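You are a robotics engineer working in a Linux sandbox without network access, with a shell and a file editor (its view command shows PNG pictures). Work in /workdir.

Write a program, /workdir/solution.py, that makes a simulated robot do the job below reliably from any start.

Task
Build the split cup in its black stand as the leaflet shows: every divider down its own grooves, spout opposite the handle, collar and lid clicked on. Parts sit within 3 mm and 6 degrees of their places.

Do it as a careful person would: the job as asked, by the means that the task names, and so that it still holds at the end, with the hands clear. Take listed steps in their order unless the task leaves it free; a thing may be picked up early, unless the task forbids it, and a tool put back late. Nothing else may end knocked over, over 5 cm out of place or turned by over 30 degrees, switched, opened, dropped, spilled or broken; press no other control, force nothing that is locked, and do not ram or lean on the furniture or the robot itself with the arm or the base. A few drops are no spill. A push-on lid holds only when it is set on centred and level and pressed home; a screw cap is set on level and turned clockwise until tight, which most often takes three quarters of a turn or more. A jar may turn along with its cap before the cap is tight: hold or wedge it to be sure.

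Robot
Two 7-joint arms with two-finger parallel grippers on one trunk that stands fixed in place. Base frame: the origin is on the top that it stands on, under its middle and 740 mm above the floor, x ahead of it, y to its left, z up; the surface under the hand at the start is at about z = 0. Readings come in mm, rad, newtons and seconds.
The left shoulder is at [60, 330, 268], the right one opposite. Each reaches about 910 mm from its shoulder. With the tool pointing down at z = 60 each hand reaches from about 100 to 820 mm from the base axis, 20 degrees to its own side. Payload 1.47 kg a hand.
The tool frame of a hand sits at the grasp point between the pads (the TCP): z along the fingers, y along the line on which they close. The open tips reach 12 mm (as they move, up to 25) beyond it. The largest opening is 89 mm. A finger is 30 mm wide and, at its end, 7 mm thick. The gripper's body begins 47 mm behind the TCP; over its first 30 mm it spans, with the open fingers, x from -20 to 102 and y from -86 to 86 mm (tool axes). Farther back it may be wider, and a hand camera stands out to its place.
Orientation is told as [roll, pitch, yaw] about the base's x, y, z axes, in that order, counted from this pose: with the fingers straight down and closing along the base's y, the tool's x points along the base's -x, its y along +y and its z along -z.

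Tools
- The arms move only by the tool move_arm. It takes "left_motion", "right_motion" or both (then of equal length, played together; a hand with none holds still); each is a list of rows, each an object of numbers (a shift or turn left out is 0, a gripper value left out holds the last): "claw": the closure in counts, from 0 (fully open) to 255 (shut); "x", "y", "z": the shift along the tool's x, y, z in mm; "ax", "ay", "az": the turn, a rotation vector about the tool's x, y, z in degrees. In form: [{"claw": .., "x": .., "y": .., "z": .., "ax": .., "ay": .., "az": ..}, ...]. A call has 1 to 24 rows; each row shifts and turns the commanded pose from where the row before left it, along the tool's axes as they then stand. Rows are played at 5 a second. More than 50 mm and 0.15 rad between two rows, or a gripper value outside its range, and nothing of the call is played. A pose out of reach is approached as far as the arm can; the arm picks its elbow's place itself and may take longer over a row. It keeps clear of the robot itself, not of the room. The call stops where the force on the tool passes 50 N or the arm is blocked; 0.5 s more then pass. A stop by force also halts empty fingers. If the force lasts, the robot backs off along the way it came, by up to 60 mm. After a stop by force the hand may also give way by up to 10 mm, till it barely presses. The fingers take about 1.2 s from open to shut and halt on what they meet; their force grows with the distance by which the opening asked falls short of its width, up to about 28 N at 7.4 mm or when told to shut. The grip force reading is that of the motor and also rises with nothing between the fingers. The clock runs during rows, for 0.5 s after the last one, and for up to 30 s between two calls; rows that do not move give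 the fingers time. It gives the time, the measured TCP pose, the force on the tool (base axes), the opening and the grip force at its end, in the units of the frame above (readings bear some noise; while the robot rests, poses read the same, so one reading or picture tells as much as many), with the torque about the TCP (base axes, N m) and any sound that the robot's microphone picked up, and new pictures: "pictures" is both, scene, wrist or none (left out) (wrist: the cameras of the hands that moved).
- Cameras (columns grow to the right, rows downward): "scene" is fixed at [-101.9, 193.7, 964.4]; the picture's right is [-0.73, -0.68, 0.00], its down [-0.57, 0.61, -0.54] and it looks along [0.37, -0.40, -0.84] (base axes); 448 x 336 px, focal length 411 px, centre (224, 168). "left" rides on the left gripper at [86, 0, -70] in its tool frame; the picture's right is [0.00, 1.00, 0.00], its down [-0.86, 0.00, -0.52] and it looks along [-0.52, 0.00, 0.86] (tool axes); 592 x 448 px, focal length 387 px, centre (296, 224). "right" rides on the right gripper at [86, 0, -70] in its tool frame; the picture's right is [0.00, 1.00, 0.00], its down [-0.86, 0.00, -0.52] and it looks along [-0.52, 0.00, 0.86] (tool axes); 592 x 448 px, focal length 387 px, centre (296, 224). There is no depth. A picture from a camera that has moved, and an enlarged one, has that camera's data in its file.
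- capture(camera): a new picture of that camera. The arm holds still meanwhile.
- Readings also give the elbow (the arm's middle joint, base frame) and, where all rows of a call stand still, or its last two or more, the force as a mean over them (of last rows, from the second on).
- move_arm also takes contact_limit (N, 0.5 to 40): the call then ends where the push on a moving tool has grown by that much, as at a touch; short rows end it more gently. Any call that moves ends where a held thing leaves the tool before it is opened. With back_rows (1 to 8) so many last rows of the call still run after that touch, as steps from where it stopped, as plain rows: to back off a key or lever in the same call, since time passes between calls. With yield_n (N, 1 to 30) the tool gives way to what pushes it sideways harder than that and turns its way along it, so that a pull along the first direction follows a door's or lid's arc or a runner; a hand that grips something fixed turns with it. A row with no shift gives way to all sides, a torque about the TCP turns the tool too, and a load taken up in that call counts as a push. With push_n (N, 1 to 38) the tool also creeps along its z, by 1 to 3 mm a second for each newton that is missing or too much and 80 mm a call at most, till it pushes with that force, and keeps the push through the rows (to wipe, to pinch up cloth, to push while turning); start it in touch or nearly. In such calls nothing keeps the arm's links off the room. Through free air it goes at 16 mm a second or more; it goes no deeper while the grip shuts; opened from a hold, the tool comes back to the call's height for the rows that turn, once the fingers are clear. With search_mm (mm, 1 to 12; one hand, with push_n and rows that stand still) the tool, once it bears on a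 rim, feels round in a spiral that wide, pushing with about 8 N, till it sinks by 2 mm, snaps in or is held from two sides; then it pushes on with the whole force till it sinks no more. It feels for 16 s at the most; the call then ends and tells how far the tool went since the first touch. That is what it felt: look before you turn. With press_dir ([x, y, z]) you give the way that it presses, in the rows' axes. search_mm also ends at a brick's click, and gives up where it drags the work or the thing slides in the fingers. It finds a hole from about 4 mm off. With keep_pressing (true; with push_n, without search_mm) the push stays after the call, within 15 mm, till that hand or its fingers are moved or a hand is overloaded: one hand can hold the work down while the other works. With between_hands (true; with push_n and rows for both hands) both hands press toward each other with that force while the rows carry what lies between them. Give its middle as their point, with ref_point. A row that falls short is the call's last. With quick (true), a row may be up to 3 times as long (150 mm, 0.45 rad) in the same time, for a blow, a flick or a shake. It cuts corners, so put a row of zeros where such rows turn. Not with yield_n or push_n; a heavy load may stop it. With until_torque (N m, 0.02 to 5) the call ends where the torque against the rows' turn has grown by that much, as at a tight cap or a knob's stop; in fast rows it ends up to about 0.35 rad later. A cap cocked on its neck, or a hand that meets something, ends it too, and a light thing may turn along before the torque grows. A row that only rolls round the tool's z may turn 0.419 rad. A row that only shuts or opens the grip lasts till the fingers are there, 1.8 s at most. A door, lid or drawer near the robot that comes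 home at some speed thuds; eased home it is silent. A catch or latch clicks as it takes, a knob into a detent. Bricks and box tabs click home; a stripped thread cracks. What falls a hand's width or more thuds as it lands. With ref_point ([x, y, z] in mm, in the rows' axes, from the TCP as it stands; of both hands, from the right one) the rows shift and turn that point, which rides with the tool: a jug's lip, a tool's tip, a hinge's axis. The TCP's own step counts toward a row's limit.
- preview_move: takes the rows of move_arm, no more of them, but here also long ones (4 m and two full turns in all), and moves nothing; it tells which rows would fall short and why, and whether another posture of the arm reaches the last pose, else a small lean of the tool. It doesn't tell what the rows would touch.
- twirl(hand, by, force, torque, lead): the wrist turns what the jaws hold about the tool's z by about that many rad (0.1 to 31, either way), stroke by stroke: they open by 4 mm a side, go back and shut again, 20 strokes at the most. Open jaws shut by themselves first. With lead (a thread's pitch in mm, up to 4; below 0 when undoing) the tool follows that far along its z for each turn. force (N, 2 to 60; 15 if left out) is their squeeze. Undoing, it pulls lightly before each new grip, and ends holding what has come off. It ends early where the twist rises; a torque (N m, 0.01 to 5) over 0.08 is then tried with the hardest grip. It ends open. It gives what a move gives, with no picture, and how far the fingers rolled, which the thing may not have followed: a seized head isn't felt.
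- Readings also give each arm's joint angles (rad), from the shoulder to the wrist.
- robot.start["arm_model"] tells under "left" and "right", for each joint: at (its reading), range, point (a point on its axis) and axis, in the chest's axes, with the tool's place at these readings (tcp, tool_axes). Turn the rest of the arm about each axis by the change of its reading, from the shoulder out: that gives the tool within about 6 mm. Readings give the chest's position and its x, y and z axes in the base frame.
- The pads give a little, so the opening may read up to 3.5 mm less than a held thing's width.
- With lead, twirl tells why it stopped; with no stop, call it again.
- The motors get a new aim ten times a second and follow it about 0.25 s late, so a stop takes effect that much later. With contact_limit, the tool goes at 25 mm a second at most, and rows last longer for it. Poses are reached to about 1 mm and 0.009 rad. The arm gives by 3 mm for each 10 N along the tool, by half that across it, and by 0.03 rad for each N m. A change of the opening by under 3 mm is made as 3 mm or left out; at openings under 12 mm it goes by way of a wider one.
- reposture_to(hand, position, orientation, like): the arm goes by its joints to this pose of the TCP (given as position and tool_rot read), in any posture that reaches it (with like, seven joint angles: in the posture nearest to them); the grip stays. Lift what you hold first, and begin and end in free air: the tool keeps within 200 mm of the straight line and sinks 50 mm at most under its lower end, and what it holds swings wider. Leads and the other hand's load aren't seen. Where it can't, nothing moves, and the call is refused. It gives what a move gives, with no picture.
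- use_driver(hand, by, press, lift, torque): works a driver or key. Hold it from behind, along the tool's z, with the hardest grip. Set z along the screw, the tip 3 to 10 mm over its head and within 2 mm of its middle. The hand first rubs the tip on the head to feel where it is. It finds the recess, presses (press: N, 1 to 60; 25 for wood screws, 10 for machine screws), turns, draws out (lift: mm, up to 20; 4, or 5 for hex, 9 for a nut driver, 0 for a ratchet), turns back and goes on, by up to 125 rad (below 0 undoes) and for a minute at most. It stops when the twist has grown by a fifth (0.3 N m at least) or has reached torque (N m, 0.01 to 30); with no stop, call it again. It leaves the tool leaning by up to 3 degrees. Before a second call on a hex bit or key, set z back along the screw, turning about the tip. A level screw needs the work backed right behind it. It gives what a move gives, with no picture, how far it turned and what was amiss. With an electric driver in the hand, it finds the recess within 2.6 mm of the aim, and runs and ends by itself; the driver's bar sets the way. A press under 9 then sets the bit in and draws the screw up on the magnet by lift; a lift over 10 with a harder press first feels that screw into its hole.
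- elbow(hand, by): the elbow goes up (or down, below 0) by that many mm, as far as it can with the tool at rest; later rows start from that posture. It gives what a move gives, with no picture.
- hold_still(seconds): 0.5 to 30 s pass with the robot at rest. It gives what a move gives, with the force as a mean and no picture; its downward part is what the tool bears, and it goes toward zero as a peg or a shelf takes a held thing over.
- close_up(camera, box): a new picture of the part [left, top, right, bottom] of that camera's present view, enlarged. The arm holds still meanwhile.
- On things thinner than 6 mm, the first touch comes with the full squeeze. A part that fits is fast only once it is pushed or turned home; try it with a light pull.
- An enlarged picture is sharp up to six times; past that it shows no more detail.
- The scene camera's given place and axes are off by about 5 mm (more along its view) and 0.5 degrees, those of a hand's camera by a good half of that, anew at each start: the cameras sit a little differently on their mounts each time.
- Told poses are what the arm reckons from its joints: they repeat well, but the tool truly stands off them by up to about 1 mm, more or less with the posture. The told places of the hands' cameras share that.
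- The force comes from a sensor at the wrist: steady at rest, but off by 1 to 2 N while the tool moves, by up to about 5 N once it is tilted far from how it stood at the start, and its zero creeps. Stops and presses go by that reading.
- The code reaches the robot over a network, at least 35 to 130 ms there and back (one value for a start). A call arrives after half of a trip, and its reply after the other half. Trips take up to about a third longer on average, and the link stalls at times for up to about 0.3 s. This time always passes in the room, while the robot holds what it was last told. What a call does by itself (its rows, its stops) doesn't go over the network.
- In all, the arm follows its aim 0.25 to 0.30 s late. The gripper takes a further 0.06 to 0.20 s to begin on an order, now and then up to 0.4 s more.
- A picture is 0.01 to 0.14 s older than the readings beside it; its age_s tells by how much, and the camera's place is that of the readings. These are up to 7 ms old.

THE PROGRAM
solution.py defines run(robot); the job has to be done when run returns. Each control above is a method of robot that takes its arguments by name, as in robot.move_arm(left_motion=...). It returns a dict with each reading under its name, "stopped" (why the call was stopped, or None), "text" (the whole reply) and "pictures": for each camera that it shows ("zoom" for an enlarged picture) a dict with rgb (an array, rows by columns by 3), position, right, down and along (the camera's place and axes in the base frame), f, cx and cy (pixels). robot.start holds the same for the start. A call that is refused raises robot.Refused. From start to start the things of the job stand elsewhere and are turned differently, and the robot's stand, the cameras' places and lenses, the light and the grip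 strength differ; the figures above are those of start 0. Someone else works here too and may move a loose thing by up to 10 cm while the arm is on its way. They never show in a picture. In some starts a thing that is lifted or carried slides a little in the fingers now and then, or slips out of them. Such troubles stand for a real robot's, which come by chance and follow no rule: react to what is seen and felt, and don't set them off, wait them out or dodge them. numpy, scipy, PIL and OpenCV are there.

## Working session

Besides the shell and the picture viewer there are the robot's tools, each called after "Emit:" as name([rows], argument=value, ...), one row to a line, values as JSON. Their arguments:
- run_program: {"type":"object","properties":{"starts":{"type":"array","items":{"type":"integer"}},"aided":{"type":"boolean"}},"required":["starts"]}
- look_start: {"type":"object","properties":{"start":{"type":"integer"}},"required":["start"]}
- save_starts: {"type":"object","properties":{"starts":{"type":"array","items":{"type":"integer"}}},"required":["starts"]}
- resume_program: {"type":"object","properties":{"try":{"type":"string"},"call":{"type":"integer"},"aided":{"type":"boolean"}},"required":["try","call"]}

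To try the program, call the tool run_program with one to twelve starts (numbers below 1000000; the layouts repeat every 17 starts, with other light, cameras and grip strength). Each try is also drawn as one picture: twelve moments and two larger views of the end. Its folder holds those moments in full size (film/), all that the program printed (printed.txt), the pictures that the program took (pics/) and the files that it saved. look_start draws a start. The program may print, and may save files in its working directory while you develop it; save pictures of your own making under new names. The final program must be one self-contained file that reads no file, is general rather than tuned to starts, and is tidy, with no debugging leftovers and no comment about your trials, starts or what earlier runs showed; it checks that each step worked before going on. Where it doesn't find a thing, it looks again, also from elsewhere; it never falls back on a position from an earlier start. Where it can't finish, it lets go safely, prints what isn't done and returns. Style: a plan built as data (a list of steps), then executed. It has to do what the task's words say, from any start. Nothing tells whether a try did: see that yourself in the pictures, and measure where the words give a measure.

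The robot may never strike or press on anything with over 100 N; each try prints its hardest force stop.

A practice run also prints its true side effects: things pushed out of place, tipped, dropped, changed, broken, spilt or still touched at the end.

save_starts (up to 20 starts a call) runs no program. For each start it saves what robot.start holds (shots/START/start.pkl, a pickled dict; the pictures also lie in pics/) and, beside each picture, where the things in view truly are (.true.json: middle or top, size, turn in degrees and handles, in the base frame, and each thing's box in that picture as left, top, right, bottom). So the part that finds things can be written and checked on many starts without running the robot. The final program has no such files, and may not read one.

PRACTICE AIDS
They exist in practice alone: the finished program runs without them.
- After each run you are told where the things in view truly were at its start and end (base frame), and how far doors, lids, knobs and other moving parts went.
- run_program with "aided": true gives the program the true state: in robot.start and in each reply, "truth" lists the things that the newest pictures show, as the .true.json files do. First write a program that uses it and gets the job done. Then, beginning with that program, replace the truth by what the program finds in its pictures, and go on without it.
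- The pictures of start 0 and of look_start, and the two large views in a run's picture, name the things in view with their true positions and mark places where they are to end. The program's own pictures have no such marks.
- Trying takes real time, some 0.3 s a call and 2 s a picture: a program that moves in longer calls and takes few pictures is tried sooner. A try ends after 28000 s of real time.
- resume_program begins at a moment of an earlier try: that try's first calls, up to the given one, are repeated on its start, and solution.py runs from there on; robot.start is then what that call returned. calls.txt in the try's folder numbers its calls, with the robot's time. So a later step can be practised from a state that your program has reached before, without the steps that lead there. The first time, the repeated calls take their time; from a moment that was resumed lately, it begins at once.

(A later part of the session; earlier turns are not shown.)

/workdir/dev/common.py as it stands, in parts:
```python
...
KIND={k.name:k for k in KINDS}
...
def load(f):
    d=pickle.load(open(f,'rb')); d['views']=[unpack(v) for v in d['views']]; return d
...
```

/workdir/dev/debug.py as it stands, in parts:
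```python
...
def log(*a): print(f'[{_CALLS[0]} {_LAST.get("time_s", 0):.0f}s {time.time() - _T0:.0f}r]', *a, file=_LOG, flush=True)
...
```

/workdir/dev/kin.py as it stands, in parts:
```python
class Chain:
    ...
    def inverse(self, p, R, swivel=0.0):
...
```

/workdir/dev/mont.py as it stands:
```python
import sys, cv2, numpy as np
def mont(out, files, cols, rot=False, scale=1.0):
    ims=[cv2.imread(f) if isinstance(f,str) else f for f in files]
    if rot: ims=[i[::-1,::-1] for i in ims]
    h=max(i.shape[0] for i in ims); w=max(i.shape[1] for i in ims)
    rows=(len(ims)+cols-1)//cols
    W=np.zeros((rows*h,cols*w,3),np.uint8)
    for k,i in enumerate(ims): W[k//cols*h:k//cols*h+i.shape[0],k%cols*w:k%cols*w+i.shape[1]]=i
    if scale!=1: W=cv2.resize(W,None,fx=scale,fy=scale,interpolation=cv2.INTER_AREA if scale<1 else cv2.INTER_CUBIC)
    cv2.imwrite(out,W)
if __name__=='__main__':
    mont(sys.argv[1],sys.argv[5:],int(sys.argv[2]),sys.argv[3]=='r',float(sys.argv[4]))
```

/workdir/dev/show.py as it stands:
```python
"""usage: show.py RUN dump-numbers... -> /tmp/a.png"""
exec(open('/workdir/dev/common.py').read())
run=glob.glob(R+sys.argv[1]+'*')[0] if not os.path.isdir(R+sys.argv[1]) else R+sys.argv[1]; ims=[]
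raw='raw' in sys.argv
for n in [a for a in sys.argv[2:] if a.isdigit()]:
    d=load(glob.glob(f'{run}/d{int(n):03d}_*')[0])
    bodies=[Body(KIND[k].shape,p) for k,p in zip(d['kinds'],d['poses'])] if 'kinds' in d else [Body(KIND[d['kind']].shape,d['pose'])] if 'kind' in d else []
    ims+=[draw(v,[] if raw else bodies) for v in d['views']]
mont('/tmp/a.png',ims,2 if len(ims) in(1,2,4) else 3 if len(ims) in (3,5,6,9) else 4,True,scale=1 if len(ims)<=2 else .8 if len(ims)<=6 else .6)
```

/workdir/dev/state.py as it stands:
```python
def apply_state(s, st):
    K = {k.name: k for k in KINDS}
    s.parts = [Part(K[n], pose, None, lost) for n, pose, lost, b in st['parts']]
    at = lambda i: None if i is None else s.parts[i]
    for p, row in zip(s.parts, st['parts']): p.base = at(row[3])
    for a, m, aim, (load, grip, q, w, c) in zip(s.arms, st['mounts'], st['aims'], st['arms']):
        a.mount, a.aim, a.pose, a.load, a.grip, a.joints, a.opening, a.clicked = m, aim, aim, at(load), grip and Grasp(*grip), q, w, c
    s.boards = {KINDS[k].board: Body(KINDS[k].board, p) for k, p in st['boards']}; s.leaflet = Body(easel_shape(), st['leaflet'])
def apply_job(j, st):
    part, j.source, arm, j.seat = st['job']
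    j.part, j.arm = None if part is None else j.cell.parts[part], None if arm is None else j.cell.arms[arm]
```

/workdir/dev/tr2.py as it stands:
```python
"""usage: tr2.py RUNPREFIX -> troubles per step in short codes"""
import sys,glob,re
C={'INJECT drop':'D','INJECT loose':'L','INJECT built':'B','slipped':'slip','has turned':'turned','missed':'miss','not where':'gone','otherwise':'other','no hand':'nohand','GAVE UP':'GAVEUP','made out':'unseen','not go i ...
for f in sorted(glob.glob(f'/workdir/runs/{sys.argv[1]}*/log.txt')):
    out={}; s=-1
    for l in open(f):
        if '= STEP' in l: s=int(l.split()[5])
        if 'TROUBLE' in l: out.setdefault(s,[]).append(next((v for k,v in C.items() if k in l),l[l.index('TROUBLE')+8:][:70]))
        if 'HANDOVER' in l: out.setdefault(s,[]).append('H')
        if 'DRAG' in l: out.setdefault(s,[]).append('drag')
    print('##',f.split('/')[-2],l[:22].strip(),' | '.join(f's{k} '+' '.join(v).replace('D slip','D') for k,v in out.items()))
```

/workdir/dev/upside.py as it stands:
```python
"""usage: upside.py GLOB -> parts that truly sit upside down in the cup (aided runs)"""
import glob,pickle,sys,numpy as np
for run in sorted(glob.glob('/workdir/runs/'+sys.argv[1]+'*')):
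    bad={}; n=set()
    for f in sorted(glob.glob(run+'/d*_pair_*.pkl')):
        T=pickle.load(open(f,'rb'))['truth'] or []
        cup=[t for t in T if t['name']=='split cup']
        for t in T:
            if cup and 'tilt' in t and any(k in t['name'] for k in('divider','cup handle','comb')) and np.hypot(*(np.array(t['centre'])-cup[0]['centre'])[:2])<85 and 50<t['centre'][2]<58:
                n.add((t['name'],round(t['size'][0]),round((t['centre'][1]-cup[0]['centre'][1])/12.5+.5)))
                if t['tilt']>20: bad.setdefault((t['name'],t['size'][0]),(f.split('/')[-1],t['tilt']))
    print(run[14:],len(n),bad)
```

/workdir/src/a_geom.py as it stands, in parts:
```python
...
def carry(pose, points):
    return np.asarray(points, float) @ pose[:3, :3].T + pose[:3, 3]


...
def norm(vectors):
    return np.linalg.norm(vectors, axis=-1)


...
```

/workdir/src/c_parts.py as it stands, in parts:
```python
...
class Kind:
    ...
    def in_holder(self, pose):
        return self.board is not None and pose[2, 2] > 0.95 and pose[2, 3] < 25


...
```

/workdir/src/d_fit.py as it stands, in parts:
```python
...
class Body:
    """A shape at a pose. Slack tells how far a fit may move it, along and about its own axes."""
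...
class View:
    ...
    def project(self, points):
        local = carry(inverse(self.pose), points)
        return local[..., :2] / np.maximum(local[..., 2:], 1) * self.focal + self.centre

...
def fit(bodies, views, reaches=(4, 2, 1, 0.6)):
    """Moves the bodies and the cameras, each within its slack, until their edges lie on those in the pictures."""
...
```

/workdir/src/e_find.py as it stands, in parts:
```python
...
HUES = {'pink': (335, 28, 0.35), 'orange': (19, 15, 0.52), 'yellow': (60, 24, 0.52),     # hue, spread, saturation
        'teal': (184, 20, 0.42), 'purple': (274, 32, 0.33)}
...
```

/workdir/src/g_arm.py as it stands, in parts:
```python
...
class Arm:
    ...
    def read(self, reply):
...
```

Emit:
run_program(starts=[208,209,210,214,217,218,219,220,215,207], aided=true)

```text
start 208: the program ran to its end; ended at 668 s after 430 calls; force stops 0; side effects: none; picture: runs/030_start208/film.png
truly, at the start (base frame, mm): cup stand middle [364.0, -184.0, 11.0], turned 34.0 degrees; split cup middle [421.0, -472.0, 49.0], turned -86.0 degrees; cup divider middle [433.0, 156.0, 47.0], turned -94.0 degrees; cup divider middle [425.0, 28.0, 47.0], turned -94.0 degrees; cup divider middle [336.0, 33.0, 47.0], turned -94.0 degrees; cup divider middle [344.0, 161.0, 47.0], turned -94.0 degrees; cup handle middle [293.0, -342.0, 25.0], turned -154.0 degrees; spout comb middle [236.0, -428.0, 26.0], turned -8.0 degrees; spout collar middle [173.0, -611.0, 22.0], turned 131.0 degrees; cup lid middle [490.0, -636.0, 21.0], turned -22.0 degrees; parts board middle [339.0, 97.0, 14.0], turned -94.0 degrees; split cup leaflet middle [617.0, -184.0, 133.0], turned -93.0 degrees; parts board middle [333.0, -532.0, 11.0], turned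 -98.0 degrees
truly, at the end (base frame, mm): cup stand middle [364.0, -184.0, 11.0], turned 34.0 degrees; split cup middle [369.0, -185.0, 52.0], turned -1.0 degrees; cup divider middle [364.0, -190.0, 54.0], turned -1.0 degrees; cup divider middle [365.0, -178.0, 54.0], turned -1.0 degrees; cup divider middle [365.0, -165.0, 54.0], turned -1.0 degrees; cup divider middle [364.0, -202.0, 54.0], turned -1.0 degrees; cup divider middle [363.0, -215.0, 54.0], turned -1.0 degrees; cup divider middle [366.0, -152.0, 54.0], turned -1.0 degrees; cup handle middle [438.0, -185.0, 55.0], turned -1.0 degrees; spout comb middle [292.0, -182.0, 112.0], turned 180.0 degrees; spout collar middle [347.0, -183.0, 100.0], turned -1.0 degrees; cup lid middle [365.0, -184.0, 124.0], turned 38.0 degrees; parts board middle [333.0, -532.0, 11.0], turned -98.0 degrees

start 209: the program ran to its end; ended at 698 s after 441 calls; force stops 0; side effects: none; picture: runs/030_start209/film.png
truly, at the start (base frame, mm): cup stand middle [370.0, -239.0, 11.0], turned -90.0 degrees; split cup middle [381.0, -396.0, 49.0], turned -71.0 degrees; cup divider middle [449.0, 164.0, 47.0], turned -90.0 degrees; cup divider middle [269.0, 36.0, 47.0], turned -90.0 degrees; cup divider middle [269.0, 164.0, 47.0], turned -90.0 degrees; cup divider middle [449.0, 36.0, 47.0], turned -90.0 degrees; cup divider middle [359.0, 36.0, 47.0], turned -90.0 degrees; cup divider middle [359.0, 164.0, 47.0], turned -90.0 degrees; cup handle middle [558.0, -512.0, 25.0], turned -133.0 degrees; spout collar middle [202.0, -618.0, 21.0], turned -16.0 degrees; cup lid middle [385.0, -601.0, 25.0], turned -106.0 degrees; parts board middle [358.0, 100.0, 14.0], turned -90.0 degrees; parts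 board middle [310.0, -475.0, 11.0], turned -83.0 degrees; split cup leaflet middle [626.0, -257.0, 133.0], turned -89.0 degrees
truly, at the end (base frame, mm): cup stand middle [370.0, -239.0, 11.0], turned -90.0 degrees; split cup middle [375.0, -241.0, 52.0], turned 0.0 degrees; cup divider middle [370.0, -246.0, 54.0], turned 0.0 degrees; cup divider middle [371.0, -233.0, 54.0], turned 0.0 degrees; cup divider middle [370.0, -221.0, 54.0], turned 0.0 degrees; cup divider middle [371.0, -258.0, 54.0], turned 0.0 degrees; cup divider middle [370.0, -271.0, 54.0], turned 0.0 degrees; cup divider middle [371.0, -208.0, 54.0], turned 0.0 degrees; cup handle middle [444.0, -240.0, 55.0], turned 0.0 degrees; spout comb middle [298.0, -239.0, 112.0], turned 180.0 degrees; spout collar middle [353.0, -239.0, 100.0], turned 0.0 degrees; cup lid middle [371.0, -239.0, 124.0], turned -16.0 degrees; parts board middle [310.0, -475.0, 11.0], turned -83.0 degrees

start 210: the program ran to its end; ended at 701 s after 451 calls; force stops 0; side effects: none; picture: runs/030_start210/film.png
truly, at the start (base frame, mm): cup stand middle [374.0, -246.0, 11.0], turned 7.0 degrees; split cup middle [372.0, -440.0, 49.0], turned -93.0 degrees; cup divider middle [423.0, 158.0, 47.0], turned -95.0 degrees; cup divider middle [232.0, 47.0, 47.0], turned -95.0 degrees; cup divider middle [244.0, 174.0, 47.0], turned -95.0 degrees; cup divider middle [412.0, 30.0, 47.0], turned -95.0 degrees; cup divider middle [322.0, 38.0, 47.0], turned -95.0 degrees; cup divider middle [334.0, 166.0, 47.0], turned -95.0 degrees; cup handle middle [333.0, -75.0, 25.0], turned -178.0 degrees; spout comb middle [209.0, -445.0, 26.0], turned 8.0 degrees; spout collar middle [276.0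, -639.0, 24.0], turned -107.0 degrees; cup lid middle [494.0, -637.0, 23.0], turned 45.0 degrees; parts board middle [327.0, 102.0, 14.0], turned -95.0 degrees; split cup leaflet middle [622.0, -251.0, 133.0], turned -87.0 degrees; parts board middle [330.0, -518.0, 11.0], turned -82.0 degrees
truly, at the end (base frame, mm): cup stand middle [374.0, -246.0, 11.0], turned 7.0 degrees; split cup middle [379.0, -248.0, 52.0], turned -2.0 degrees; cup divider middle [375.0, -252.0, 54.0], turned -2.0 degrees; cup divider middle [375.0, -240.0, 54.0], turned -2.0 degrees; cup divider middle [375.0, -227.0, 54.0], turned -2.0 degrees; cup divider middle [374.0, -265.0, 54.0], turned -2.0 degrees; cup divider middle [376.0, -215.0, 54.0], turned -2.0 degrees; cup divider middle [375.0, -277.0, 54.0], turned -2.0 degrees; cup handle middle [449.0, -248.0, 55.0], turned -2.0 degrees; spout comb middle [302.0, -244.0, 112.0], turned -2.0 degrees; spout collar middle [357.0, -246.0, 100.0], turned -2.0 degrees; cup lid middle [375.0, -246.0, 124.0], turned 75.0 degrees; parts board middle [330.0, -518.0, 11.0], turned -82.0 degrees

start 214: the program ran to its end; ended at 734 s after 480 calls; force stops 0; side effects: none; picture: runs/030_start214/film.png
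truly, at the start (base frame, mm): cup stand middle [372.0, -157.0, 11.0], turned 175.0 degrees; split cup middle [298.0, -418.0, 49.0], turned 90.0 degrees; cup divider middle [449.0, 164.0, 47.0], turned -90.0 degrees; cup divider middle [269.0, 36.0, 47.0], turned -90.0 degrees; cup divider middle [269.0, 164.0, 47.0], turned -90.0 degrees; cup divider middle [449.0, 36.0, 47.0], turned -90.0 degrees; cup divider middle [359.0, 36.0, 47.0], turned -90.0 degrees; cup divider middle [359.0, 164.0, 47.0], turned -90.0 degrees; cup handle middle [556.0, -545.0, 25.0], turned 8.0 degrees; spout comb middle [222.0, -431.0, 26.0], turned -6.0 degrees; spout collar middle [164.0, -616.0, 20.0], turned 53.0 degrees; cup lid middle [409.0, -702.0, 22.0], turned 129.0 degrees; parts board middle [358.0, 100.0, 14.0], turned -90.0 degrees; parts board middle [321.0, -532.0, 11.0], turned -96.0 degrees; split cup leaflet middle [619.0, -225.0, 133.0], turned -90.0 degrees
truly, at the end (base frame, mm): cup stand middle [372.0, -157.0, 11.0], turned 175.0 degrees; split cup middle [376.0, -158.0, 52.0], turned 0.0 degrees; cup divider middle [372.0, -162.0, 54.0], turned 0.0 degrees; cup divider middle [372.0, -150.0, 54.0], turned 0.0 degrees; cup divider middle [372.0, -175.0, 54.0], turned 180.0 degrees; cup divider middle [373.0, -138.0, 54.0], turned 0.0 degrees; cup divider middle [373.0, -125.0, 54.0], turned 0.0 degrees; cup divider middle [373.0, -187.0, 54.0], turned 0.0 degrees; cup handle middle [446.0, -156.0, 55.0], turned 0.0 degrees; spout comb middle [299.0, -155.0, 112.0], turned 180.0 degrees; spout collar middle [355.0, -156.0, 100.0], turned 0.0 degrees; cup lid middle [372.0, -156.0, 124.0], turned -138.0 degrees; parts board middle [321.0, -532.0, 11.0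], turned -96.0 degrees
truly, parts that move: second window handle turns from 0 (shut) to 90 (open) degrees: 0 at the start, 0 to 0 on the way, 0 at the end

start 217: the program ran to its end; ended at 735 s after 477 calls; force stops 0; side effects: none; picture: runs/030_start217/film.png
truly, at the start (base frame, mm): cup stand middle [344.0, -161.0, 11.0], turned -38.0 degrees; split cup middle [392.0, -378.0, 46.0], turned -6.0 degrees; cup divider middle [434.0, 158.0, 47.0], turned -91.0 degrees; cup divider middle [432.0, 30.0, 47.0], turned -91.0 degrees; cup divider middle [342.0, 32.0, 47.0], turned -91.0 degrees; cup divider middle [344.0, 160.0, 47.0], turned -91.0 degrees; cup handle middle [291.0, -330.0, 25.0], turned 162.0 degrees; spout comb middle [217.0, -438.0, 26.0], turned -1.0 degrees; spout collar middle [225.0, -555.0, 24.0], turned -97.0 degrees; cup lid middle [382.0, -676.0, 23.0], turned -116.0 degrees; parts board middle [325.0, -530.0, 11.0], turned -91.0 degrees; split cup leaflet middle [614.0, -254.0, 133.0], turned -86.0 degrees; parts board middle [342.0, 96.0, 14.0], turned -91.0 degrees; second window handle middle [779.0, -544.0, 537.0], turned to 0.0 degrees (shut 0.0, open 90.0)
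truly, at the end (base frame, mm): cup stand middle [344.0, -161.0, 11.0], turned -38.0 degrees; split cup middle [349.0, -162.0, 52.0], turned 0.0 degrees; cup divider middle [345.0, -167.0, 54.0], turned 0.0 degrees; cup divider middle [345.0, -155.0, 54.0], turned -180.0 degrees; cup divider middle [345.0, -142.0, 54.0], turned 0.0 degrees; cup divider middle [345.0, -179.0, 54.0], turned 0.0 degrees; cup divider middle [344.0, -129.0, 54.0], turned 0.0 degrees; cup handle middle [418.0, -161.0, 55.0], turned 0.0 degrees; spout comb middle [272.0, -161.0, 112.0], turned -180.0 degrees; spout collar middle [327.0, -161.0, 100.0], turned 0.0 degrees; cup lid middle [345.0, -161.0, 124.0], turned -22.0 degrees; parts board middle [324.0, -530.0, 11.0], turned -91.0 degrees
truly, parts that move: second window handle turns from 0 (shut) to 90 (open) degrees: 0 at the start, 0 to 0 on the way, 0 at the end

start 218: the program ran to its end; ended at 689 s after 451 calls; force stops 0; side effects: none; picture: runs/030_start218/film.png
truly, at the start (base frame, mm): cup stand middle [370.0, -214.0, 11.0], turned -7.0 degrees; split cup middle [389.0, -451.0, 49.0], turned -151.0 degrees; cup divider middle [449.0, 164.0, 47.0], turned -90.0 degrees; cup divider middle [269.0, 36.0, 47.0], turned -90.0 degrees; cup divider middle [449.0, 36.0, 47.0], turned -90.0 degrees; cup divider middle [359.0, 36.0, 47.0], turned -90.0 degrees; cup divider middle [359.0, 164.0, 47.0], turned -90.0 degrees; cup handle middle [352.0, -338.0, 25.0], turned -98.0 degrees; spout comb middle [224.0, -436.0, 26.0], turned -14.0 degrees; spout collar middle [158.0, -639.0, 19.0], turned 43.0 degrees; cup lid middle [391.0, -724.0, 23.0], turned -93.0 degrees; split cup leaflet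 middle [615.0, -170.0, 133.0], turned -93.0 degrees; parts board middle [358.0, 100.0, 14.0], turned -90.0 degrees; parts board middle [308.0, -551.0, 11.0], turned -104.0 degrees; second window handle middle [779.0, -543.0, 537.0], turned to 0.0 degrees (shut 0.0, open 90.0)
truly, at the end (base frame, mm): cup stand middle [370.0, -214.0, 11.0], turned -7.0 degrees; split cup middle [367.0, -212.0, 52.0], turned -180.0 degrees; cup divider middle [372.0, -207.0, 54.0], turned 0.0 degrees; cup divider middle [372.0, -220.0, 54.0], turned 0.0 degrees; cup divider middle [371.0, -232.0, 54.0], turned 0.0 degrees; cup divider middle [372.0, -195.0, 54.0], turned 0.0 degrees; cup divider middle [371.0, -245.0, 54.0], turned 0.0 degrees; cup divider middle [371.0, -183.0, 54.0], turned 0.0 degrees; cup handle middle [298.0, -214.0, 55.0], turned -180.0 degrees; spout comb middle [445.0, -213.0, 112.0], turned -180.0 degrees; spout collar middle [389.0, -214.0, 100.0], turned -180.0 degrees; cup lid middle [371.0, -214.0, 124.0], turned -3.0 degrees; parts board middle [308.0, -551.0, 11.0], turned -104.0 degrees
truly, parts that move: second window handle turns from 0 (shut) to 90 (open) degrees: 0 at the start, 0 to 0 on the way, 0 at the end

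start 219: the program ran to its end; ended at 682 s after 435 calls; force stops 0; side effects: none; picture: runs/030_start219/film.png
truly, at the start (base frame, mm): cup stand middle [357.0, -208.0, 11.0], turned -25.0 degrees; split cup middle [376.0, -456.0, 49.0], turned -50.0 degrees; cup divider middle [431.0, 161.0, 47.0], turned -90.0 degrees; cup divider middle [252.0, 32.0, 47.0], turned -90.0 degrees; cup divider middle [251.0, 160.0, 47.0], turned -90.0 degrees; cup divider middle [432.0, 33.0, 47.0], turned -90.0 degrees; cup divider middle [342.0, 32.0, 47.0], turned -90.0 degrees; cup divider middle [341.0, 160.0, 47.0], turned -90.0 degrees; cup handle middle [324.0, -335.0, 25.0], turned 34.0 degrees; spout collar middle [231.0, -549.0, 24.0], turned 101.0 degrees; cup lid middle [430.0, -622.0, 25.0], turned 61.0 degrees; parts board middle [338.0, -527.0, 11.0], turned -85.0 degrees; split cup leaflet middle [618.0, -216.0, 133.0], turned -92.0 degrees; parts board middle [340.0, 96.0, 14.0], turned -90.0 degrees
truly, at the end (base frame, mm): cup stand middle [357.0, -208.0, 11.0], turned -25.0 degrees; split cup middle [362.0, -209.0, 52.0], turned -1.0 degrees; cup divider middle [358.0, -214.0, 54.0], turned -1.0 degrees; cup divider middle [358.0, -202.0, 54.0], turned -1.0 degrees; cup divider middle [358.0, -189.0, 54.0], turned -1.0 degrees; cup divider middle [357.0, -227.0, 54.0], turned -1.0 degrees; cup divider middle [358.0, -239.0, 54.0], turned -1.0 degrees; cup divider middle [358.0, -177.0, 54.0], turned -1.0 degrees; cup handle middle [431.0, -209.0, 55.0], turned -1.0 degrees; spout comb middle [285.0, -207.0, 112.0], turned 180.0 degrees; spout collar middle [340.0, -208.0, 100.0], turned 0.0 degrees; cup lid middle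 [358.0, -208.0, 124.0], turned 121.0 degrees; parts board middle [338.0, -527.0, 11.0], turned -85.0 degrees

start 220: the program ran to its end; ended at 748 s after 420 calls; force stops 0; side effects: none; picture: runs/030_start220/film.png
truly, at the start (base frame, mm): cup stand middle [349.0, -170.0, 11.0], turned -10.0 degrees; split cup middle [392.0, -343.0, 47.0], turned -28.0 degrees; cup divider middle [449.0, 164.0, 47.0], turned -90.0 degrees; cup divider middle [269.0, 36.0, 47.0], turned -90.0 degrees; cup divider middle [269.0, 164.0, 47.0], turned -90.0 degrees; cup divider middle [449.0, 36.0, 47.0], turned -90.0 degrees; cup divider middle [359.0, 36.0, 47.0], turned -90.0 degrees; cup divider middle [359.0, 164.0, 47.0], turned -90.0 degrees; cup handle middle [277.0, -721.0, 25.0], turned 99.0 degrees; spout comb middle [236.0, -384.0, 26.0], turned -5.0 degrees; spout collar middle [241.0, -504.0, 24.0], turned 44.0 degrees; cup lid middle [479.0, -511.0, 25.0], turned 11.0 degrees; parts board middle [337.0, -483.0, 11.0], turned -95.0 degrees; parts board middle [358.0, 100.0, 14.0], turned -90.0 degrees; split cup leaflet middle [627.0, -215.0, 133.0], turned -92.0 degrees
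truly, at the end (base frame, mm): cup stand middle [349.0, -170.0, 11.0], turned -10.0 degrees; split cup middle [353.0, -171.0, 52.0], turned 0.0 degrees; cup divider middle [449.0, 164.0, 47.0], turned -90.0 degrees; cup divider middle [269.0, 36.0, 47.0], turned -90.0 degrees; cup divider middle [269.0, 164.0, 47.0], turned -90.0 degrees; cup divider middle [352.0, -177.0, 105.0], turned -5.0 degrees; cup divider middle [359.0, 36.0, 47.0], turned -90.0 degrees; cup divider middle [350.0, -200.0, 54.0], turned 0.0 degrees; cup handle middle [277.0, -721.0, 25.0], turned 99.0 degrees; spout comb middle [236.0, -384.0, 26.0], turned -5.0 degrees; spout collar middle [241.0, -504.0, 24.0], turned 44.0 degrees; cup lid middle [479.0, -511.0, 25.0], turned 11.0 degrees; parts board middle [337.0, -483.0, 11.0], turned -95.0 degrees
Not built in, because the yellow divider is not where it was: yellow divider, pink divider, pink divider, yellow divider, orange divider, handle, collar, comb, lid

start 215: the program ran to its end; ended at 809 s after 515 calls; force stops 0; side effects: none; picture: runs/030_start215/film.png
truly, at the start (base frame, mm): cup stand middle [358.0, -179.0, 11.0], turned 81.0 degrees; split cup middle [348.0, -410.0, 46.0], turned 39.0 degrees; cup divider middle [449.0, 164.0, 47.0], turned -90.0 degrees; cup divider middle [269.0, 36.0, 47.0], turned -90.0 degrees; cup divider middle [269.0, 164.0, 47.0], turned -90.0 degrees; cup divider middle [449.0, 36.0, 47.0], turned -90.0 degrees; cup divider middle [359.0, 36.0, 47.0], turned -90.0 degrees; cup divider middle [359.0, 164.0, 47.0], turned -90.0 degrees; spout collar middle [220.0, -676.0, 22.0], turned -139.0 degrees; cup lid middle [422.0, -639.0, 25.0], turned 97.0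 degrees; parts board middle [361.0, -568.0, 11.0], turned -86.0 degrees; parts board middle [358.0, 100.0, 14.0], turned -90.0 degrees; split cup leaflet middle [620.0, -201.0, 133.0], turned -93.0 degrees
truly, at the end (base frame, mm): cup stand middle [358.0, -179.0, 11.0], turned 81.0 degrees; split cup middle [363.0, -180.0, 52.0], turned 0.0 degrees; cup divider middle [359.0, -185.0, 54.0], turned 0.0 degrees; cup divider middle [359.0, -172.0, 54.0], turned 0.0 degrees; cup divider middle [358.0, -160.0, 54.0], turned 0.0 degrees; cup divider middle [359.0, -197.0, 54.0], turned 0.0 degrees; cup divider middle [358.0, -147.0, 54.0], turned 0.0 degrees; cup divider middle [359.0, -209.0, 54.0], turned 0.0 degrees; cup handle middle [433.0, -178.0, 55.0], turned 0.0 degrees; spout comb middle [286.0, -179.0, 112.0], turned -179.0 degrees; spout collar middle [341.0, -178.0, 100.0], turned 1.0 degrees; cup lid middle [359.0, -178.0, 124.0], turned 157.0 degrees; parts board middle [361.0, -568.0, 11.0], turned -86.0 degrees

start 207: the program ran to its end; ended at 766 s after 470 calls; force stops 0; side effects: none; picture: runs/030_start207/film.png
truly, at the start (base frame, mm): cup stand middle [383.0, -167.0, 11.0], turned -72.0 degrees; split cup middle [154.0, -120.0, 40.0], turned 121.0 degrees; cup divider middle [435.0, 270.0, 47.0], turned -87.0 degrees; cup divider middle [262.0, 133.0, 47.0], turned -87.0 degrees; cup divider middle [255.0, 260.0, 47.0], turned -87.0 degrees; cup divider middle [442.0, 142.0, 47.0], turned -87.0 degrees; cup divider middle [352.0, 137.0, 47.0], turned -87.0 degrees; cup divider middle [345.0, 265.0, 47.0], turned -87.0 degrees; cup handle middle [457.0, -461.0, 34.0], turned -136.0 degrees; spout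 comb middle [245.0, -370.0, 26.0], turned 0.0 degrees; spout collar middle [222.0, -571.0, 20.0], turned 81.0 degrees; cup lid middle [430.0, -600.0, 23.0], turned -132.0 degrees; split cup leaflet middle [629.0, -121.0, 133.0], turned -90.0 degrees; parts board middle [347.0, 201.0, 14.0], turned -87.0 degrees; parts board middle [355.0, -460.0, 11.0], turned -90.0 degrees
truly, at the end (base frame, mm): cup stand middle [383.0, -167.0, 11.0], turned -72.0 degrees; split cup middle [388.0, -168.0, 52.0], turned -1.0 degrees; cup divider middle [384.0, -172.0, 54.0], turned -1.0 degrees; cup divider middle [385.0, -160.0, 54.0], turned -1.0 degrees; cup divider middle [384.0, -185.0, 54.0], turned -1.0 degrees; cup divider middle [385.0, -147.0, 54.0], turned -1.0 degrees; cup divider middle [385.0, -135.0, 54.0], turned 179.0 degrees; cup handle middle [458.0, -168.0, 55.0], turned -1.0 degrees; spout comb middle [311.0, -164.0, 112.0], turned 178.0 degrees; spout collar middle [366.0, -166.0, 100.0], turned -2.0 degrees; cup lid middle [384.0, -166.0, 124.0], turned -42.0 degrees; parts board middle [355.0, -460.0, 11.0], turned -90.0 degrees
```

```bash
cd /workdir; python3 dev/tr2.py 030; python3 dev/upside.py 030 | grep -v "{}"; cat > dev/step.sh <<'P'
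#!/bin/sh
# usage: step.sh RUNDIR STEP [n] [pattern]
awk -v s="$2" '/= STEP/{on=($6==s)} on' /workdir/runs/$1/log.txt | grep -E "${4:-recognise|sight|GRASP|HANDOVER|TROUBLE|DRAG|best_fit|pair|truth}" | cut -c1-220 | head -${3:-30}
P
sh dev/step.sh 030_start220 2 48
```

```text
## 030_start207 [470 766s 895r] END s6 slip
## 030_start208 [430 668s 801r] END 
## 030_start209 [441 698s 839r] END 
## 030_start210 [451 701s 827r] END s9 slip
## 030_start214 [480 734s 877r] END s2 slip H
## 030_start215 [515 809s 930r] END s1 gone gone gone
## 030_start217 [477 735s 876r] END s1 slip | s4 slip
## 030_start218 [451 690s 848r] END s3 unseated
## 030_start219 [435 682s 818r] END 
## 030_start220 [420 748s 848r] END s2 slip gone gone gone gone gone gone gone gone gone gone gone
[113 205s 338r] GRASP yellow divider left 1 width 3 cost 0 [450.2  36.8  93.8] yaw -90.1 z[-0.02  0.   -1.  ]
[117 214s 343r] sight yellow divider [ 0.67  0.79 -1.71 -0.13  0.   -0.04] [0.91] d025_sight_yellow_divider.pkl
[120 219s 346r] sight yellow divider [-0.92 -0.41  1.39  0.16  0.08  0.04] [0.93 0.98] d026_sight_yellow_divider.pkl
[127 231s 356r] TROUBLE Trouble('the yellow divider slipped out of the fingers') <- insert travel jump mind_loads
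[128 231s 356r]    truth (269, 164, 47, -90, 1) (352, -177, 105, -5, 43)
[136 245s 378r] recognise yellow divider [ 349. -183.   42.] -> [ 359.8 -267.1    7.4] yaw -158.1 z[-0.35  0.93  0.12] score 0.68 9 d028_rec_yellow_divider.pkl
[142 260s 389r] recognise yellow divider [ 361. -173.   42.] -> [ 361.1 -198.9   15.4] yaw 21.0 z[-0.09 -0.09  0.99] score 0.85 32 d030_rec_yellow_divider.pkl
[144 262s 393r] sight yellow divider [ 1.04  0.72 -0.29  0.03  1.19 -0.16] [0.44] d031_sight_yellow_divider.pkl
[144 262s 393r] TROUBLE Trouble('the yellow divider is not where it was') <- fetch choose_grasp drag sight
[145 262s 393r]    truth (269, 164, 47, -90, 1) (352, -177, 105, -5, 43)
[149 266s 401r] recognise yellow divider [ 342. -179.   42.] -> [ 365.  -196.2   38.2] yaw -11.7 z[-0.58  0.14  0.8 ] score 0.73 42 d033_rec_yellow_divider.pkl
[155 278s 411r] recognise yellow divider [ 348. -169.   42.] -> [ 347.4 -193.9   18.9] yaw 158.5 z[-0.09  0.01  1.  ] score 0.92 39 d035_rec_yellow_divider.pkl
[157 283s 417r] sight yellow divider [ 3.31 -3.86  0.79 -2.49 -2.24  1.83] [0.3] d036_sight_yellow_divider.pkl
[157 283s 417r] TROUBLE Trouble('the yellow divider is not where it was') <- fetch choose_grasp drag sight
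[158 283s 417r]    truth (269, 164, 47, -90, 1) (352, -177, 105, -5, 43)
[162 287s 422r] recognise yellow divider [ 344. -169.   42.] -> [ 352.4 -132.5   15.6] yaw 154.2 z[-0.17 -0.2   0.96] score 0.85 48 d038_rec_yellow_divider.pkl
[162 287s 423r] GRASP yellow divider right 7 width 3 cost 35 [ 346.5 -155.1  102.8] yaw -16.0 z[-0.38  0.41 -0.83]
[164 292s 426r] sight yellow divider [-1.38  1.26 -0.67 -0.67 -0.93  2.58] [0.35] d039_sight_yellow_divider.pkl
[164 292s 426r] TROUBLE Trouble('the yellow divider is not where it was') <- fetch pick sight
[165 292s 427r]    truth (269, 164, 47, -90, 1) (352, -177, 105, -5, 43)
[169 296s 434r] recognise yellow divider [ 371. -195.   42.] -> [ 346.  -203.2   16.9] yaw 10.3 z[0.15 0.07 0.99] score 0.84 32 d041_rec_yellow_divider.pkl
[169 296s 437r] GRASP yellow divider right 59 width 81.1 cost 40 [ 354.5 -218.5   53.1] yaw 79.5 z[-0.22  0.9  -0.37]
[172 305s 442r] sight yellow divider [-0.37  1.23 -1.11  1.23  0.08  4.42] [0.45] d042_sight_yellow_divider.pkl
[172 305s 442r] TROUBLE Trouble('the yellow divider is not where it was') <- fetch pick sight
[173 305s 442r]    truth (269, 164, 47, -90, 1) (352, -177, 105, -5, 43)
[178 314s 451r] recognise yellow divider [ 367. -187.   42.] -> [ 347.5 -204.1   17. ] yaw 12.2 z[0.14 0.05 0.99] score 0.81 31 d044_rec_yellow_divider.pkl
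[178 314s 455r] GRASP yellow divider right 59 width 81.1 cost 40 [ 356.3 -219.7   53. ] yaw 81.6 z[-0.25  0.9  -0.36]
[181 322s 460r] sight yellow divider [ 0.96 -0.1   0.02  0.65  2.62  0.74] [0.44] d045_sight_yellow_divider.pkl
[181 322s 460r] TROUBLE Trouble('the yellow divider is not where it was') <- fetch pick sight
[182 322s 460r]    truth (269, 164, 47, -90, 1) (352, -177, 105, -5, 43)
[187 328s 470r] recognise yellow divider [ 342. -179.   42.] -> [ 358.2 -203.    92.4] yaw -10.7 z[-0.75  0.24 -0.62] score 0.77 45 d047_rec_yellow_divider.pkl
[193 342s 487r] recognise yellow divider [ 346. -170.   42.] -> [ 372.3 -186.2   48.3] yaw -9.9 z[-0.81  0.03  0.59] score 0.73 35 d049_rec_yellow_divider.pkl
[219 380s 514r] recognise yellow divider [ 346. -186.   42.] -> [ 332.5 -177.3   13. ] yaw 174.2 z[-0.15  0.06  0.99] score 0.85 29 d051_rec_yellow_divider.pkl
[219 380s 515r] GRASP yellow divider right 31 width 3 cost 50 [ 340.4 -174.2  104.5] yaw -6.7 z[-0.2  -0.02 -0.98]
[221 384s 518r] sight yellow divider [-4.89 -0.19 -3.36 -2.35 -1.68 -4.77] [0.44] d052_sight_yellow_divider.pkl
[221 384s 518r] TROUBLE Trouble('the yellow divider is not where it was') <- fetch pick sight
[222 384s 519r]    truth (269, 164, 47, -90, 1) (352, -177, 105, -5, 43)
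[226 391s 527r] recognise yellow divider [ 363. -186.   42.] -> [ 379.  -204.5   94.6] yaw -29.0 z[-0.51 -0.08 -0.86] score 0.88 62 d054_rec_yellow_divider.pkl
[226 391s 527r] GRASP yellow divider right 27 width 3 cost 112 [ 372.5 -196.3  112.6] yaw -13.4 z[ 0.31 -0.39 -0.87]
[228 401s 533r] sight yellow divider [-0.3   0.79 -0.42 -0.77  2.01 -0.77] [0.29] d055_sight_yellow_divider.pkl
[228 401s 533r] TROUBLE Trouble('the yellow divider is not where it was') <- fetch pick sight
[229 401s 533r]    truth (269, 164, 47, -90, 1) (352, -177, 105, -5, 43)
[233 406s 538r] recognise yellow divider [ 353. -167.   42.] -> [ 347.1 -140.1   10.3] yaw 157.6 z[ 0.02 -0.17  0.99] score 0.92 28 d057_rec_yellow_divider.pkl
[233 406s 539r] GRASP yellow divider right 1 width 3 cost 0 [ 349.2 -154.5   95.1] yaw -22.4 z[-0.02  0.17 -0.99]
[235 410s 541r] sight yellow divider [ 0.75  0.14  0.15 -0.16 -0.26 -0.04] [0.33] d058_sight_yellow_divider.pkl
[235 410s 541r] TROUBLE Trouble('the yellow divider is not where it was') <- fetch pick sight
[236 410s 541r]    truth (269, 164, 47, -90, 1) (352, -177, 105, -5, 43)
[240 415s 550r] recognise yellow divider [ 368. -195.   42.] -> [ 366.9 -200.9   35.9] yaw -13.5 z[-0.56  0.17  0.81] score 0.64 19 d060_rec_yellow_divider.pkl
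```

```bash
cd /workdir && python3 dev/show.py 030_start220 28 30 35 38 47 54 raw; sh dev/step.sh 030_start215 1 16;  sh dev/step.sh 030_start218 3 16; grep "recognise orange" runs/030_start215/log.txt | cut -c1-200 | head -6
```

```text
[98 173s 285r] GRASP orange divider left 113 width 75 cost 50 [219.9  41.2  25.1] yaw -1.1 z[ 0.47  0.01 -0.88]
[104 188s 293r] sight orange divider [ 1.82 -1.47 -2.31 -0.57  0.85  2.79] [0.48] d022_sight_orange_divider.pkl
[104 188s 293r] TROUBLE Trouble('the orange divider is not where it was') <- fetch pick sight
[105 188s 294r]    truth (359, 36, 47, -90, 1) (359, 164, 47, -90, 1)
[109 195s 303r] recognise orange divider [277.  35.  42.] -> [240.3   0.2  37.8] yaw 145.6 z[0.13 0.97 0.22] score 0.84 28 d024_rec_orange_divider.pkl
[109 195s 307r] GRASP orange divider left 104 width 63.1 cost 40 [224.6  37.4  55.4] yaw 63.9 z[ 0.81 -0.36 -0.45]
[112 205s 313r] sight orange divider [0.57 0.01 0.93 0.1  1.04 1.99] [0.1] d025_sight_orange_divider.pkl
[112 205s 313r] TROUBLE Trouble('the orange divider is not where it was') <- fetch pick sight
[113 205s 313r]    truth (359, 36, 47, -90, 1) (359, 164, 47, -90, 1)
[118 212s 325r] recognise orange divider [273.  21.  42.] -> [268.7  66.2  47.8] yaw 124.7 z[-0.07 -1.   -0.06] score 0.57 7 d027_rec_orange_divider.pkl
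[120 218s 338r] recognise orange divider [268. 155.  42.] -> [260.1 186.3  67.3] yaw 154.8 z[-0.17 -0.91 -0.39] score 0.64 22 d028_rec_orange_divider.pkl
[124 228s 349r] recognise orange divider [395. 172.   6.] -> [370.  154.4  56.6] yaw 87.4 z[ 0.92  0.23 -0.32] score 0.57 5 d029_rec_orange_divider.pkl
[134 254s 374r] recognise orange divider [269.  27.  42.] -> [257.7  28.2  16.3] yaw 85.5 z[-0.35  0.22  0.91] score 0.54 -1 d031_rec_orange_divider.pkl
[140 271s 389r] recognise orange divider [412.  11.   6.] -> [403.7 -44.1  65.7] yaw -23.2 z[ 0.9   0.09 -0.42] score 0.86 57 d032_rec_orange_divider.pkl
[140 271s 391r] GRASP orange divider right 93 width 3 cost 20 [445.8 -50.3  96. ] yaw 1.2 z[-0.09  0.2  -0.97]
[145 286s 399r] sight orange divider [-2.07 -6.41  1.32 -5.28  2.96  5.91] [0.17] d033_sight_orange_divider.pkl
[144 238s 388r] GRASP pink divider left 1 width 3 cost 0 [449.9 163.7  94.7] yaw -89.8 z[-0.03  0.   -1.  ]
[148 248s 392r] sight pink divider [-0.07 -0.08 -0.03  0.04  0.01 -0.18] [0.97] d030_sight_pink_divider.pkl
[151 251s 395r] sight pink divider [-0.11 -0.2  -0.75 -0.36  0.12  0.01] [0.95 0.91] d031_sight_pink_divider.pkl
[162 267s 412r] pair d032_pair_pink_divider.pkl part [-0.12  0.09  1.09 -0.11 -0.13  0.16] [1.   0.96 0.97] base [ 0.24  0.13 -0.21 -0.01 -0.05 -0.  ] [0.86 0.86] rel [ -0.35  -5.58 101.69   0.07  -0.22   0.09]
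[167 271s 417r] pair d033_pair_pink_divider.pkl part [ 0.05  0.    0.   -0.09 -0.03  0.1 ] [0.98 0.98 0.98] base [-0.19 -0.08 -0.15 -0.01  0.01 -0.  ] [0.87 0.87] rel [ 0.15 -6.04 82.04 -0.02 -0.27  0.19]
[173 282s 429r] pair d034_pair_pink_divider.pkl part [ 1.58 -1.97  0.26 -1.85 -0.1   0.1 ] [0.92 0.95 0.94] base [-0.06  0.25  0.15  0.04 -0.03 -0.01] [0.87 0.88] rel [ 1.64 -8.47  4.12 -1.89 -0.08  0.11]
[173 282s 429r] TROUBLE Trouble('the pink divider is not in its seat') <- 
[174 282s 430r]    truth (371, -208, 54, 0, 0) (269, 36, 47, -90, 1)
[180 291s 437r] pair d035_pair_pink_divider.pkl part [ 0.11 -1.31  0.02 -1.22  0.09  0.05] [0.97 0.99 0.98] base [-0.11  0.14  0.02  0.01  0.12  0.05] [0.9  0.88] rel [ 0.2  -7.7   4.   -1.23 -0.03 -0.  ]
[39 79s 143r] recognise orange divider [448.  36.  42.] -> [447.6  26.3   8.6] yaw 90.4 z[0.01 0.01 1.  ] score 0.13 3 d008_rec_orange_divider.pkl
[41 81s 147r] recognise orange divider [273.  37.  42.] -> [247.7  75.9  10.9] yaw -0.9 z[-0.01 -1.   -0.02] score 0.64 21 d009_rec_orange_divider.pkl
[45 86s 154r] recognise orange divider [450. 165.  42.] -> [446.5 175.4   0. ] yaw 89.4 z[-0.03  0.01  1.  ] score 0.72 7 d010_rec_orange_divider.pkl
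[49 91s 161r] recognise orange divider [271. 162.  42.] -> [242.1 202.5  -2.5] yaw -1.6 z[-0.03 -1.   -0.04] score 0.63 23 d011_rec_orange_divider.pkl
[53 97s 167r] recognise orange divider [360.  39.  42.] -> [357.1  35.6   9. ] yaw 90.1 z[0.03 0.   1.  ] score 1.0 84 d012_rec_orange_divider.pkl
[109 195s 303r] recognise orange divider [277.  35.  42.] -> [240.3   0.2  37.8] yaw 145.6 z[0.13 0.97 0.22] score 0.84 28 d024_rec_orange_divider.pkl
```

View /tmp/a.png

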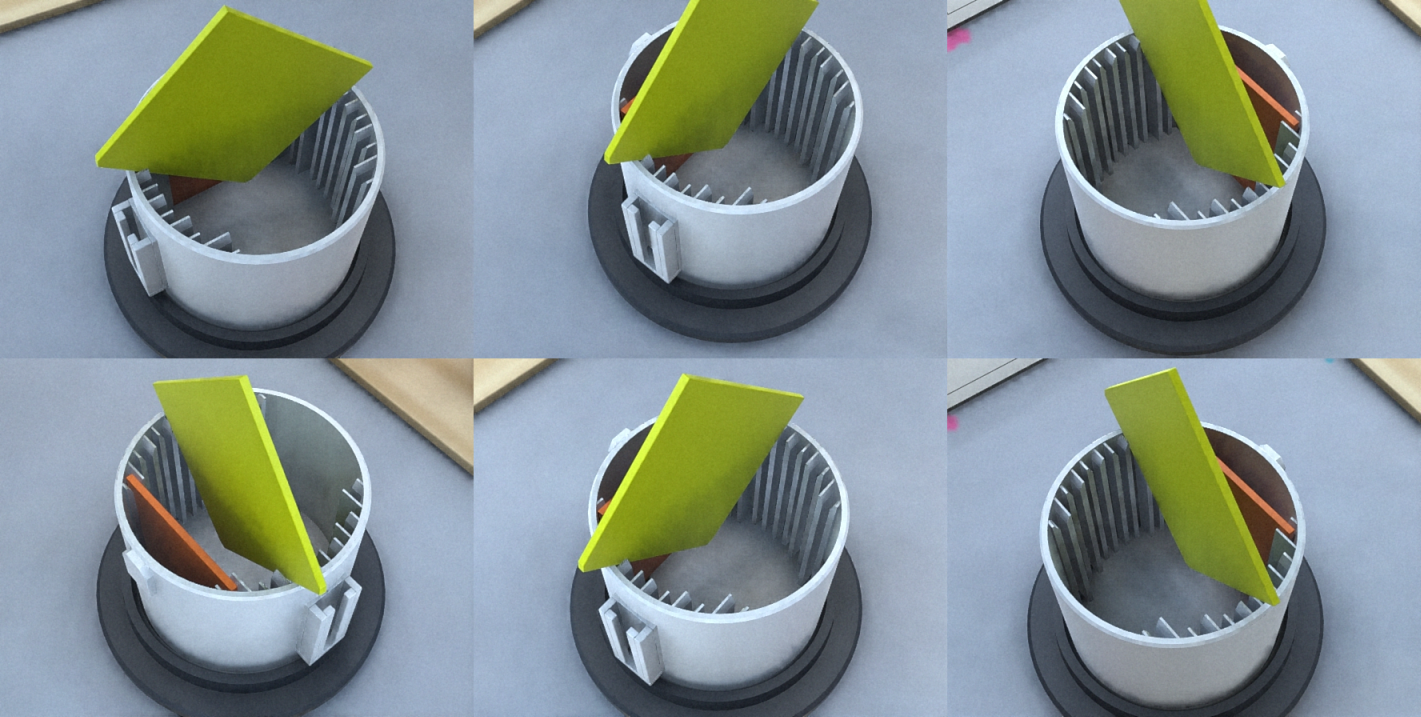

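```bash
cd /workdir && cat > dev/hues.py <<'P'
exec(open('/workdir/dev/common.py').read())
import collections
S=collections.defaultdict(list)
def gains(rgbs):
    px=np.vstack([r[::4,::4].reshape(-1,3) for r in rgbs]).astype(float); px=px[px.sum(axis=1)>np.percentile(px.sum(axis=1),30)]
    g=np.ones(3)
    for _ in range(4):
        t=px*g; t/=t.mean(axis=1,keepdims=True); s=np.ptp(t,axis=1); g=g/np.median(t[s<=np.median(s)],axis=0)
    return g
mount=lambda v:(inverse(v.blockers[0].pose)@v.pose)[:3,3]
for run in sorted(glob.glob(R+'02[1239]*')+glob.glob(R+'030*')):
  W=load(run+'/d001_wide.pkl')['views']
  for f in sorted(glob.glob(run+'/d*_sight_*.pkl')+glob.glob(run+'/d*_rec_stand.pkl')):
    d=load(f); k=KIND[d['kind']]; v=d['views'][0]
    if len(d['views'])>1: continue
    own=[w.rgb for w in W if norm(mount(w)-mount(v))<.05]
    if sys.argv[1]=='1': v.rgb=(v.rgb*gains(own)).astype(np.float32)
    b=Body(k.stowed if k.in_holder(d['pose']) else k.shape,d['pose'],(1,1,1,1,1,1)); t,=fit([b],[v],(1,.6))
    if b.score<.8: continue
    hsv=cv2.cvtColor(cv2.GaussianBlur(v.rgb,(0,0),.7),cv2.COLOR_RGB2HSV); u=np.percentile(hsv[...,2],65)
    sets={k.name:t.inside}
    if k in DIVIDERS and k.in_holder(b.pose):
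        sd=np.sign(carry(inverse(b.pose),v.eye)[1])
        sets['wood']=v.project(carry(b.pose,[(x,sd*16,0) for x in range(-20,21,4)])); sets['holder']=v.project(carry(b.pose,[(x,sd*9,10) for x in range(-20,21,4)]))
    for n,p in sets.items():
        px=np.clip(np.rint(p).astype(int),0,v.size-1); h,s,val=hsv[px[:,1],px[:,0]].T
        m=HUES.get(k.colour,(0,))[0]*(n==k.name); h=(h-m+180)%360-180+m
        S[n].append((np.median(h),np.median(s),np.median(val)/u))
for k,L in S.items():
    a=np.array(L); print(k,len(a),'hue',np.percentile(a[:,0],[0,5,50,95,100]).round(),'sat',np.percentile(a[:,1],[0,5,50,95,100]),'val',np.percentile(a[:,2],[0,5,50,95,100]))
P
python3 dev/hues.py 0 > /tmp/o0 & python3 dev/hues.py 1 > /tmp/o1; wait; cat /tmp/o0; echo; cat /tmp/o1
```

```text
stand 40 hue [-150. -149. -140.  -60.   54.] sat [0.03 0.04 0.14 0.25 0.3 ] val [0.38 0.39 0.42 0.44 0.46]
cup 53 hue [-161. -158. -142.   25.   42.] sat [0.02 0.02 0.08 0.21 0.24] val [0.67 0.72 0.92 1.21 1.36]
orange divider 111 hue [15. 17. 22. 24. 27.] sat [0.61 0.67 0.75 0.81 0.84] val [0.88 0.97 1.16 1.42 1.96]
wood 252 hue [18. 24. 35. 42. 55.] sat [0.2  0.27 0.35 0.55 0.85] val [0.44 0.61 0.81 0.95 1.1 ]
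holder 252 hue [18. 24. 33. 36. 53.] sat [0.33 0.47 0.54 0.69 0.85] val [0.42 0.48 0.65 0.93 1.07]
yellow divider 115 hue [43. 53. 62. 66. 70.] sat [0.61 0.74 0.81 0.87 0.9 ] val [0.69 0.81 1.09 1.39 1.74]
pink divider 114 hue [319. 330. 336. 347. 350.] sat [0.53 0.59 0.62 0.67 0.73] val [0.8  0.91 1.18 1.42 1.97]
handle 62 hue [-148. -146. -135.    2.   32.] sat [0.03 0.06 0.16 0.27 0.31] val [0.19 0.24 0.33 0.42 0.85]
collar 43 hue [178. 183. 188. 191. 192.] sat [0.59 0.64 0.73 0.81 0.86] val [0.73 0.81 0.95 1.01 1.88]
comb 49 hue [257. 260. 265. 273. 304.] sat [0.35 0.49 0.54 0.58 0.59] val [0.54 0.7  0.91 0.99 1.38]
lid 42 hue [-163. -160. -138.   40.  143.] sat [0.02 0.02 0.06 0.12 0.18] val [0.98 0.99 1.07 1.2  1.26]

stand 40 hue [-150. -149. -140. -118. -106.] sat [0.02 0.03 0.05 0.08 0.16] val [0.38 0.39 0.42 0.44 0.46]
cup 53 hue [-157. -154.   47.   63.   89.] sat [0.02 0.02 0.04 0.08 0.09] val [0.66 0.72 0.9  1.23 1.38]
orange divider 110 hue [17. 19. 21. 24. 27.] sat [0.64 0.69 0.77 0.8  0.82] val [0.88 0.97 1.16 1.45 1.87]
wood 253 hue [20. 30. 35. 39. 45.] sat [0.27 0.3  0.4  0.46 0.85] val [0.44 0.61 0.82 0.96 1.1 ]
holder 253 hue [20. 29. 32. 35. 58.] sat [0.43 0.51 0.58 0.65 0.85] val [0.42 0.49 0.66 0.94 1.07]
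yellow divider 116 hue [53. 56. 60. 65. 67.] sat [0.65 0.75 0.82 0.87 0.89] val [0.71 0.82 1.09 1.39 1.81]
pink divider 114 hue [330. 332. 340. 346. 353.] sat [0.55 0.6  0.64 0.66 0.67] val [0.83 0.92 1.2  1.46 2.03]
handle 62 hue [-144. -142. -133.   30.   33.] sat [0.03 0.04 0.08 0.18 0.29] val [0.19 0.24 0.33 0.42 0.85]
collar 43 hue [181. 182. 183. 184. 185.] sat [0.59 0.61 0.7  0.79 0.84] val [0.73 0.8  0.92 1.   1.68]
comb 49 hue [265. 267. 271. 274. 294.] sat [0.35 0.46 0.51 0.55 0.55] val [0.57 0.7  0.83 0.97 1.38]
lid 42 hue [-151.   37.   43.   56.   62.] sat [0.02 0.03 0.05 0.09 0.1 ] val [0.98 0.99 1.05 1.14 1.17]
```

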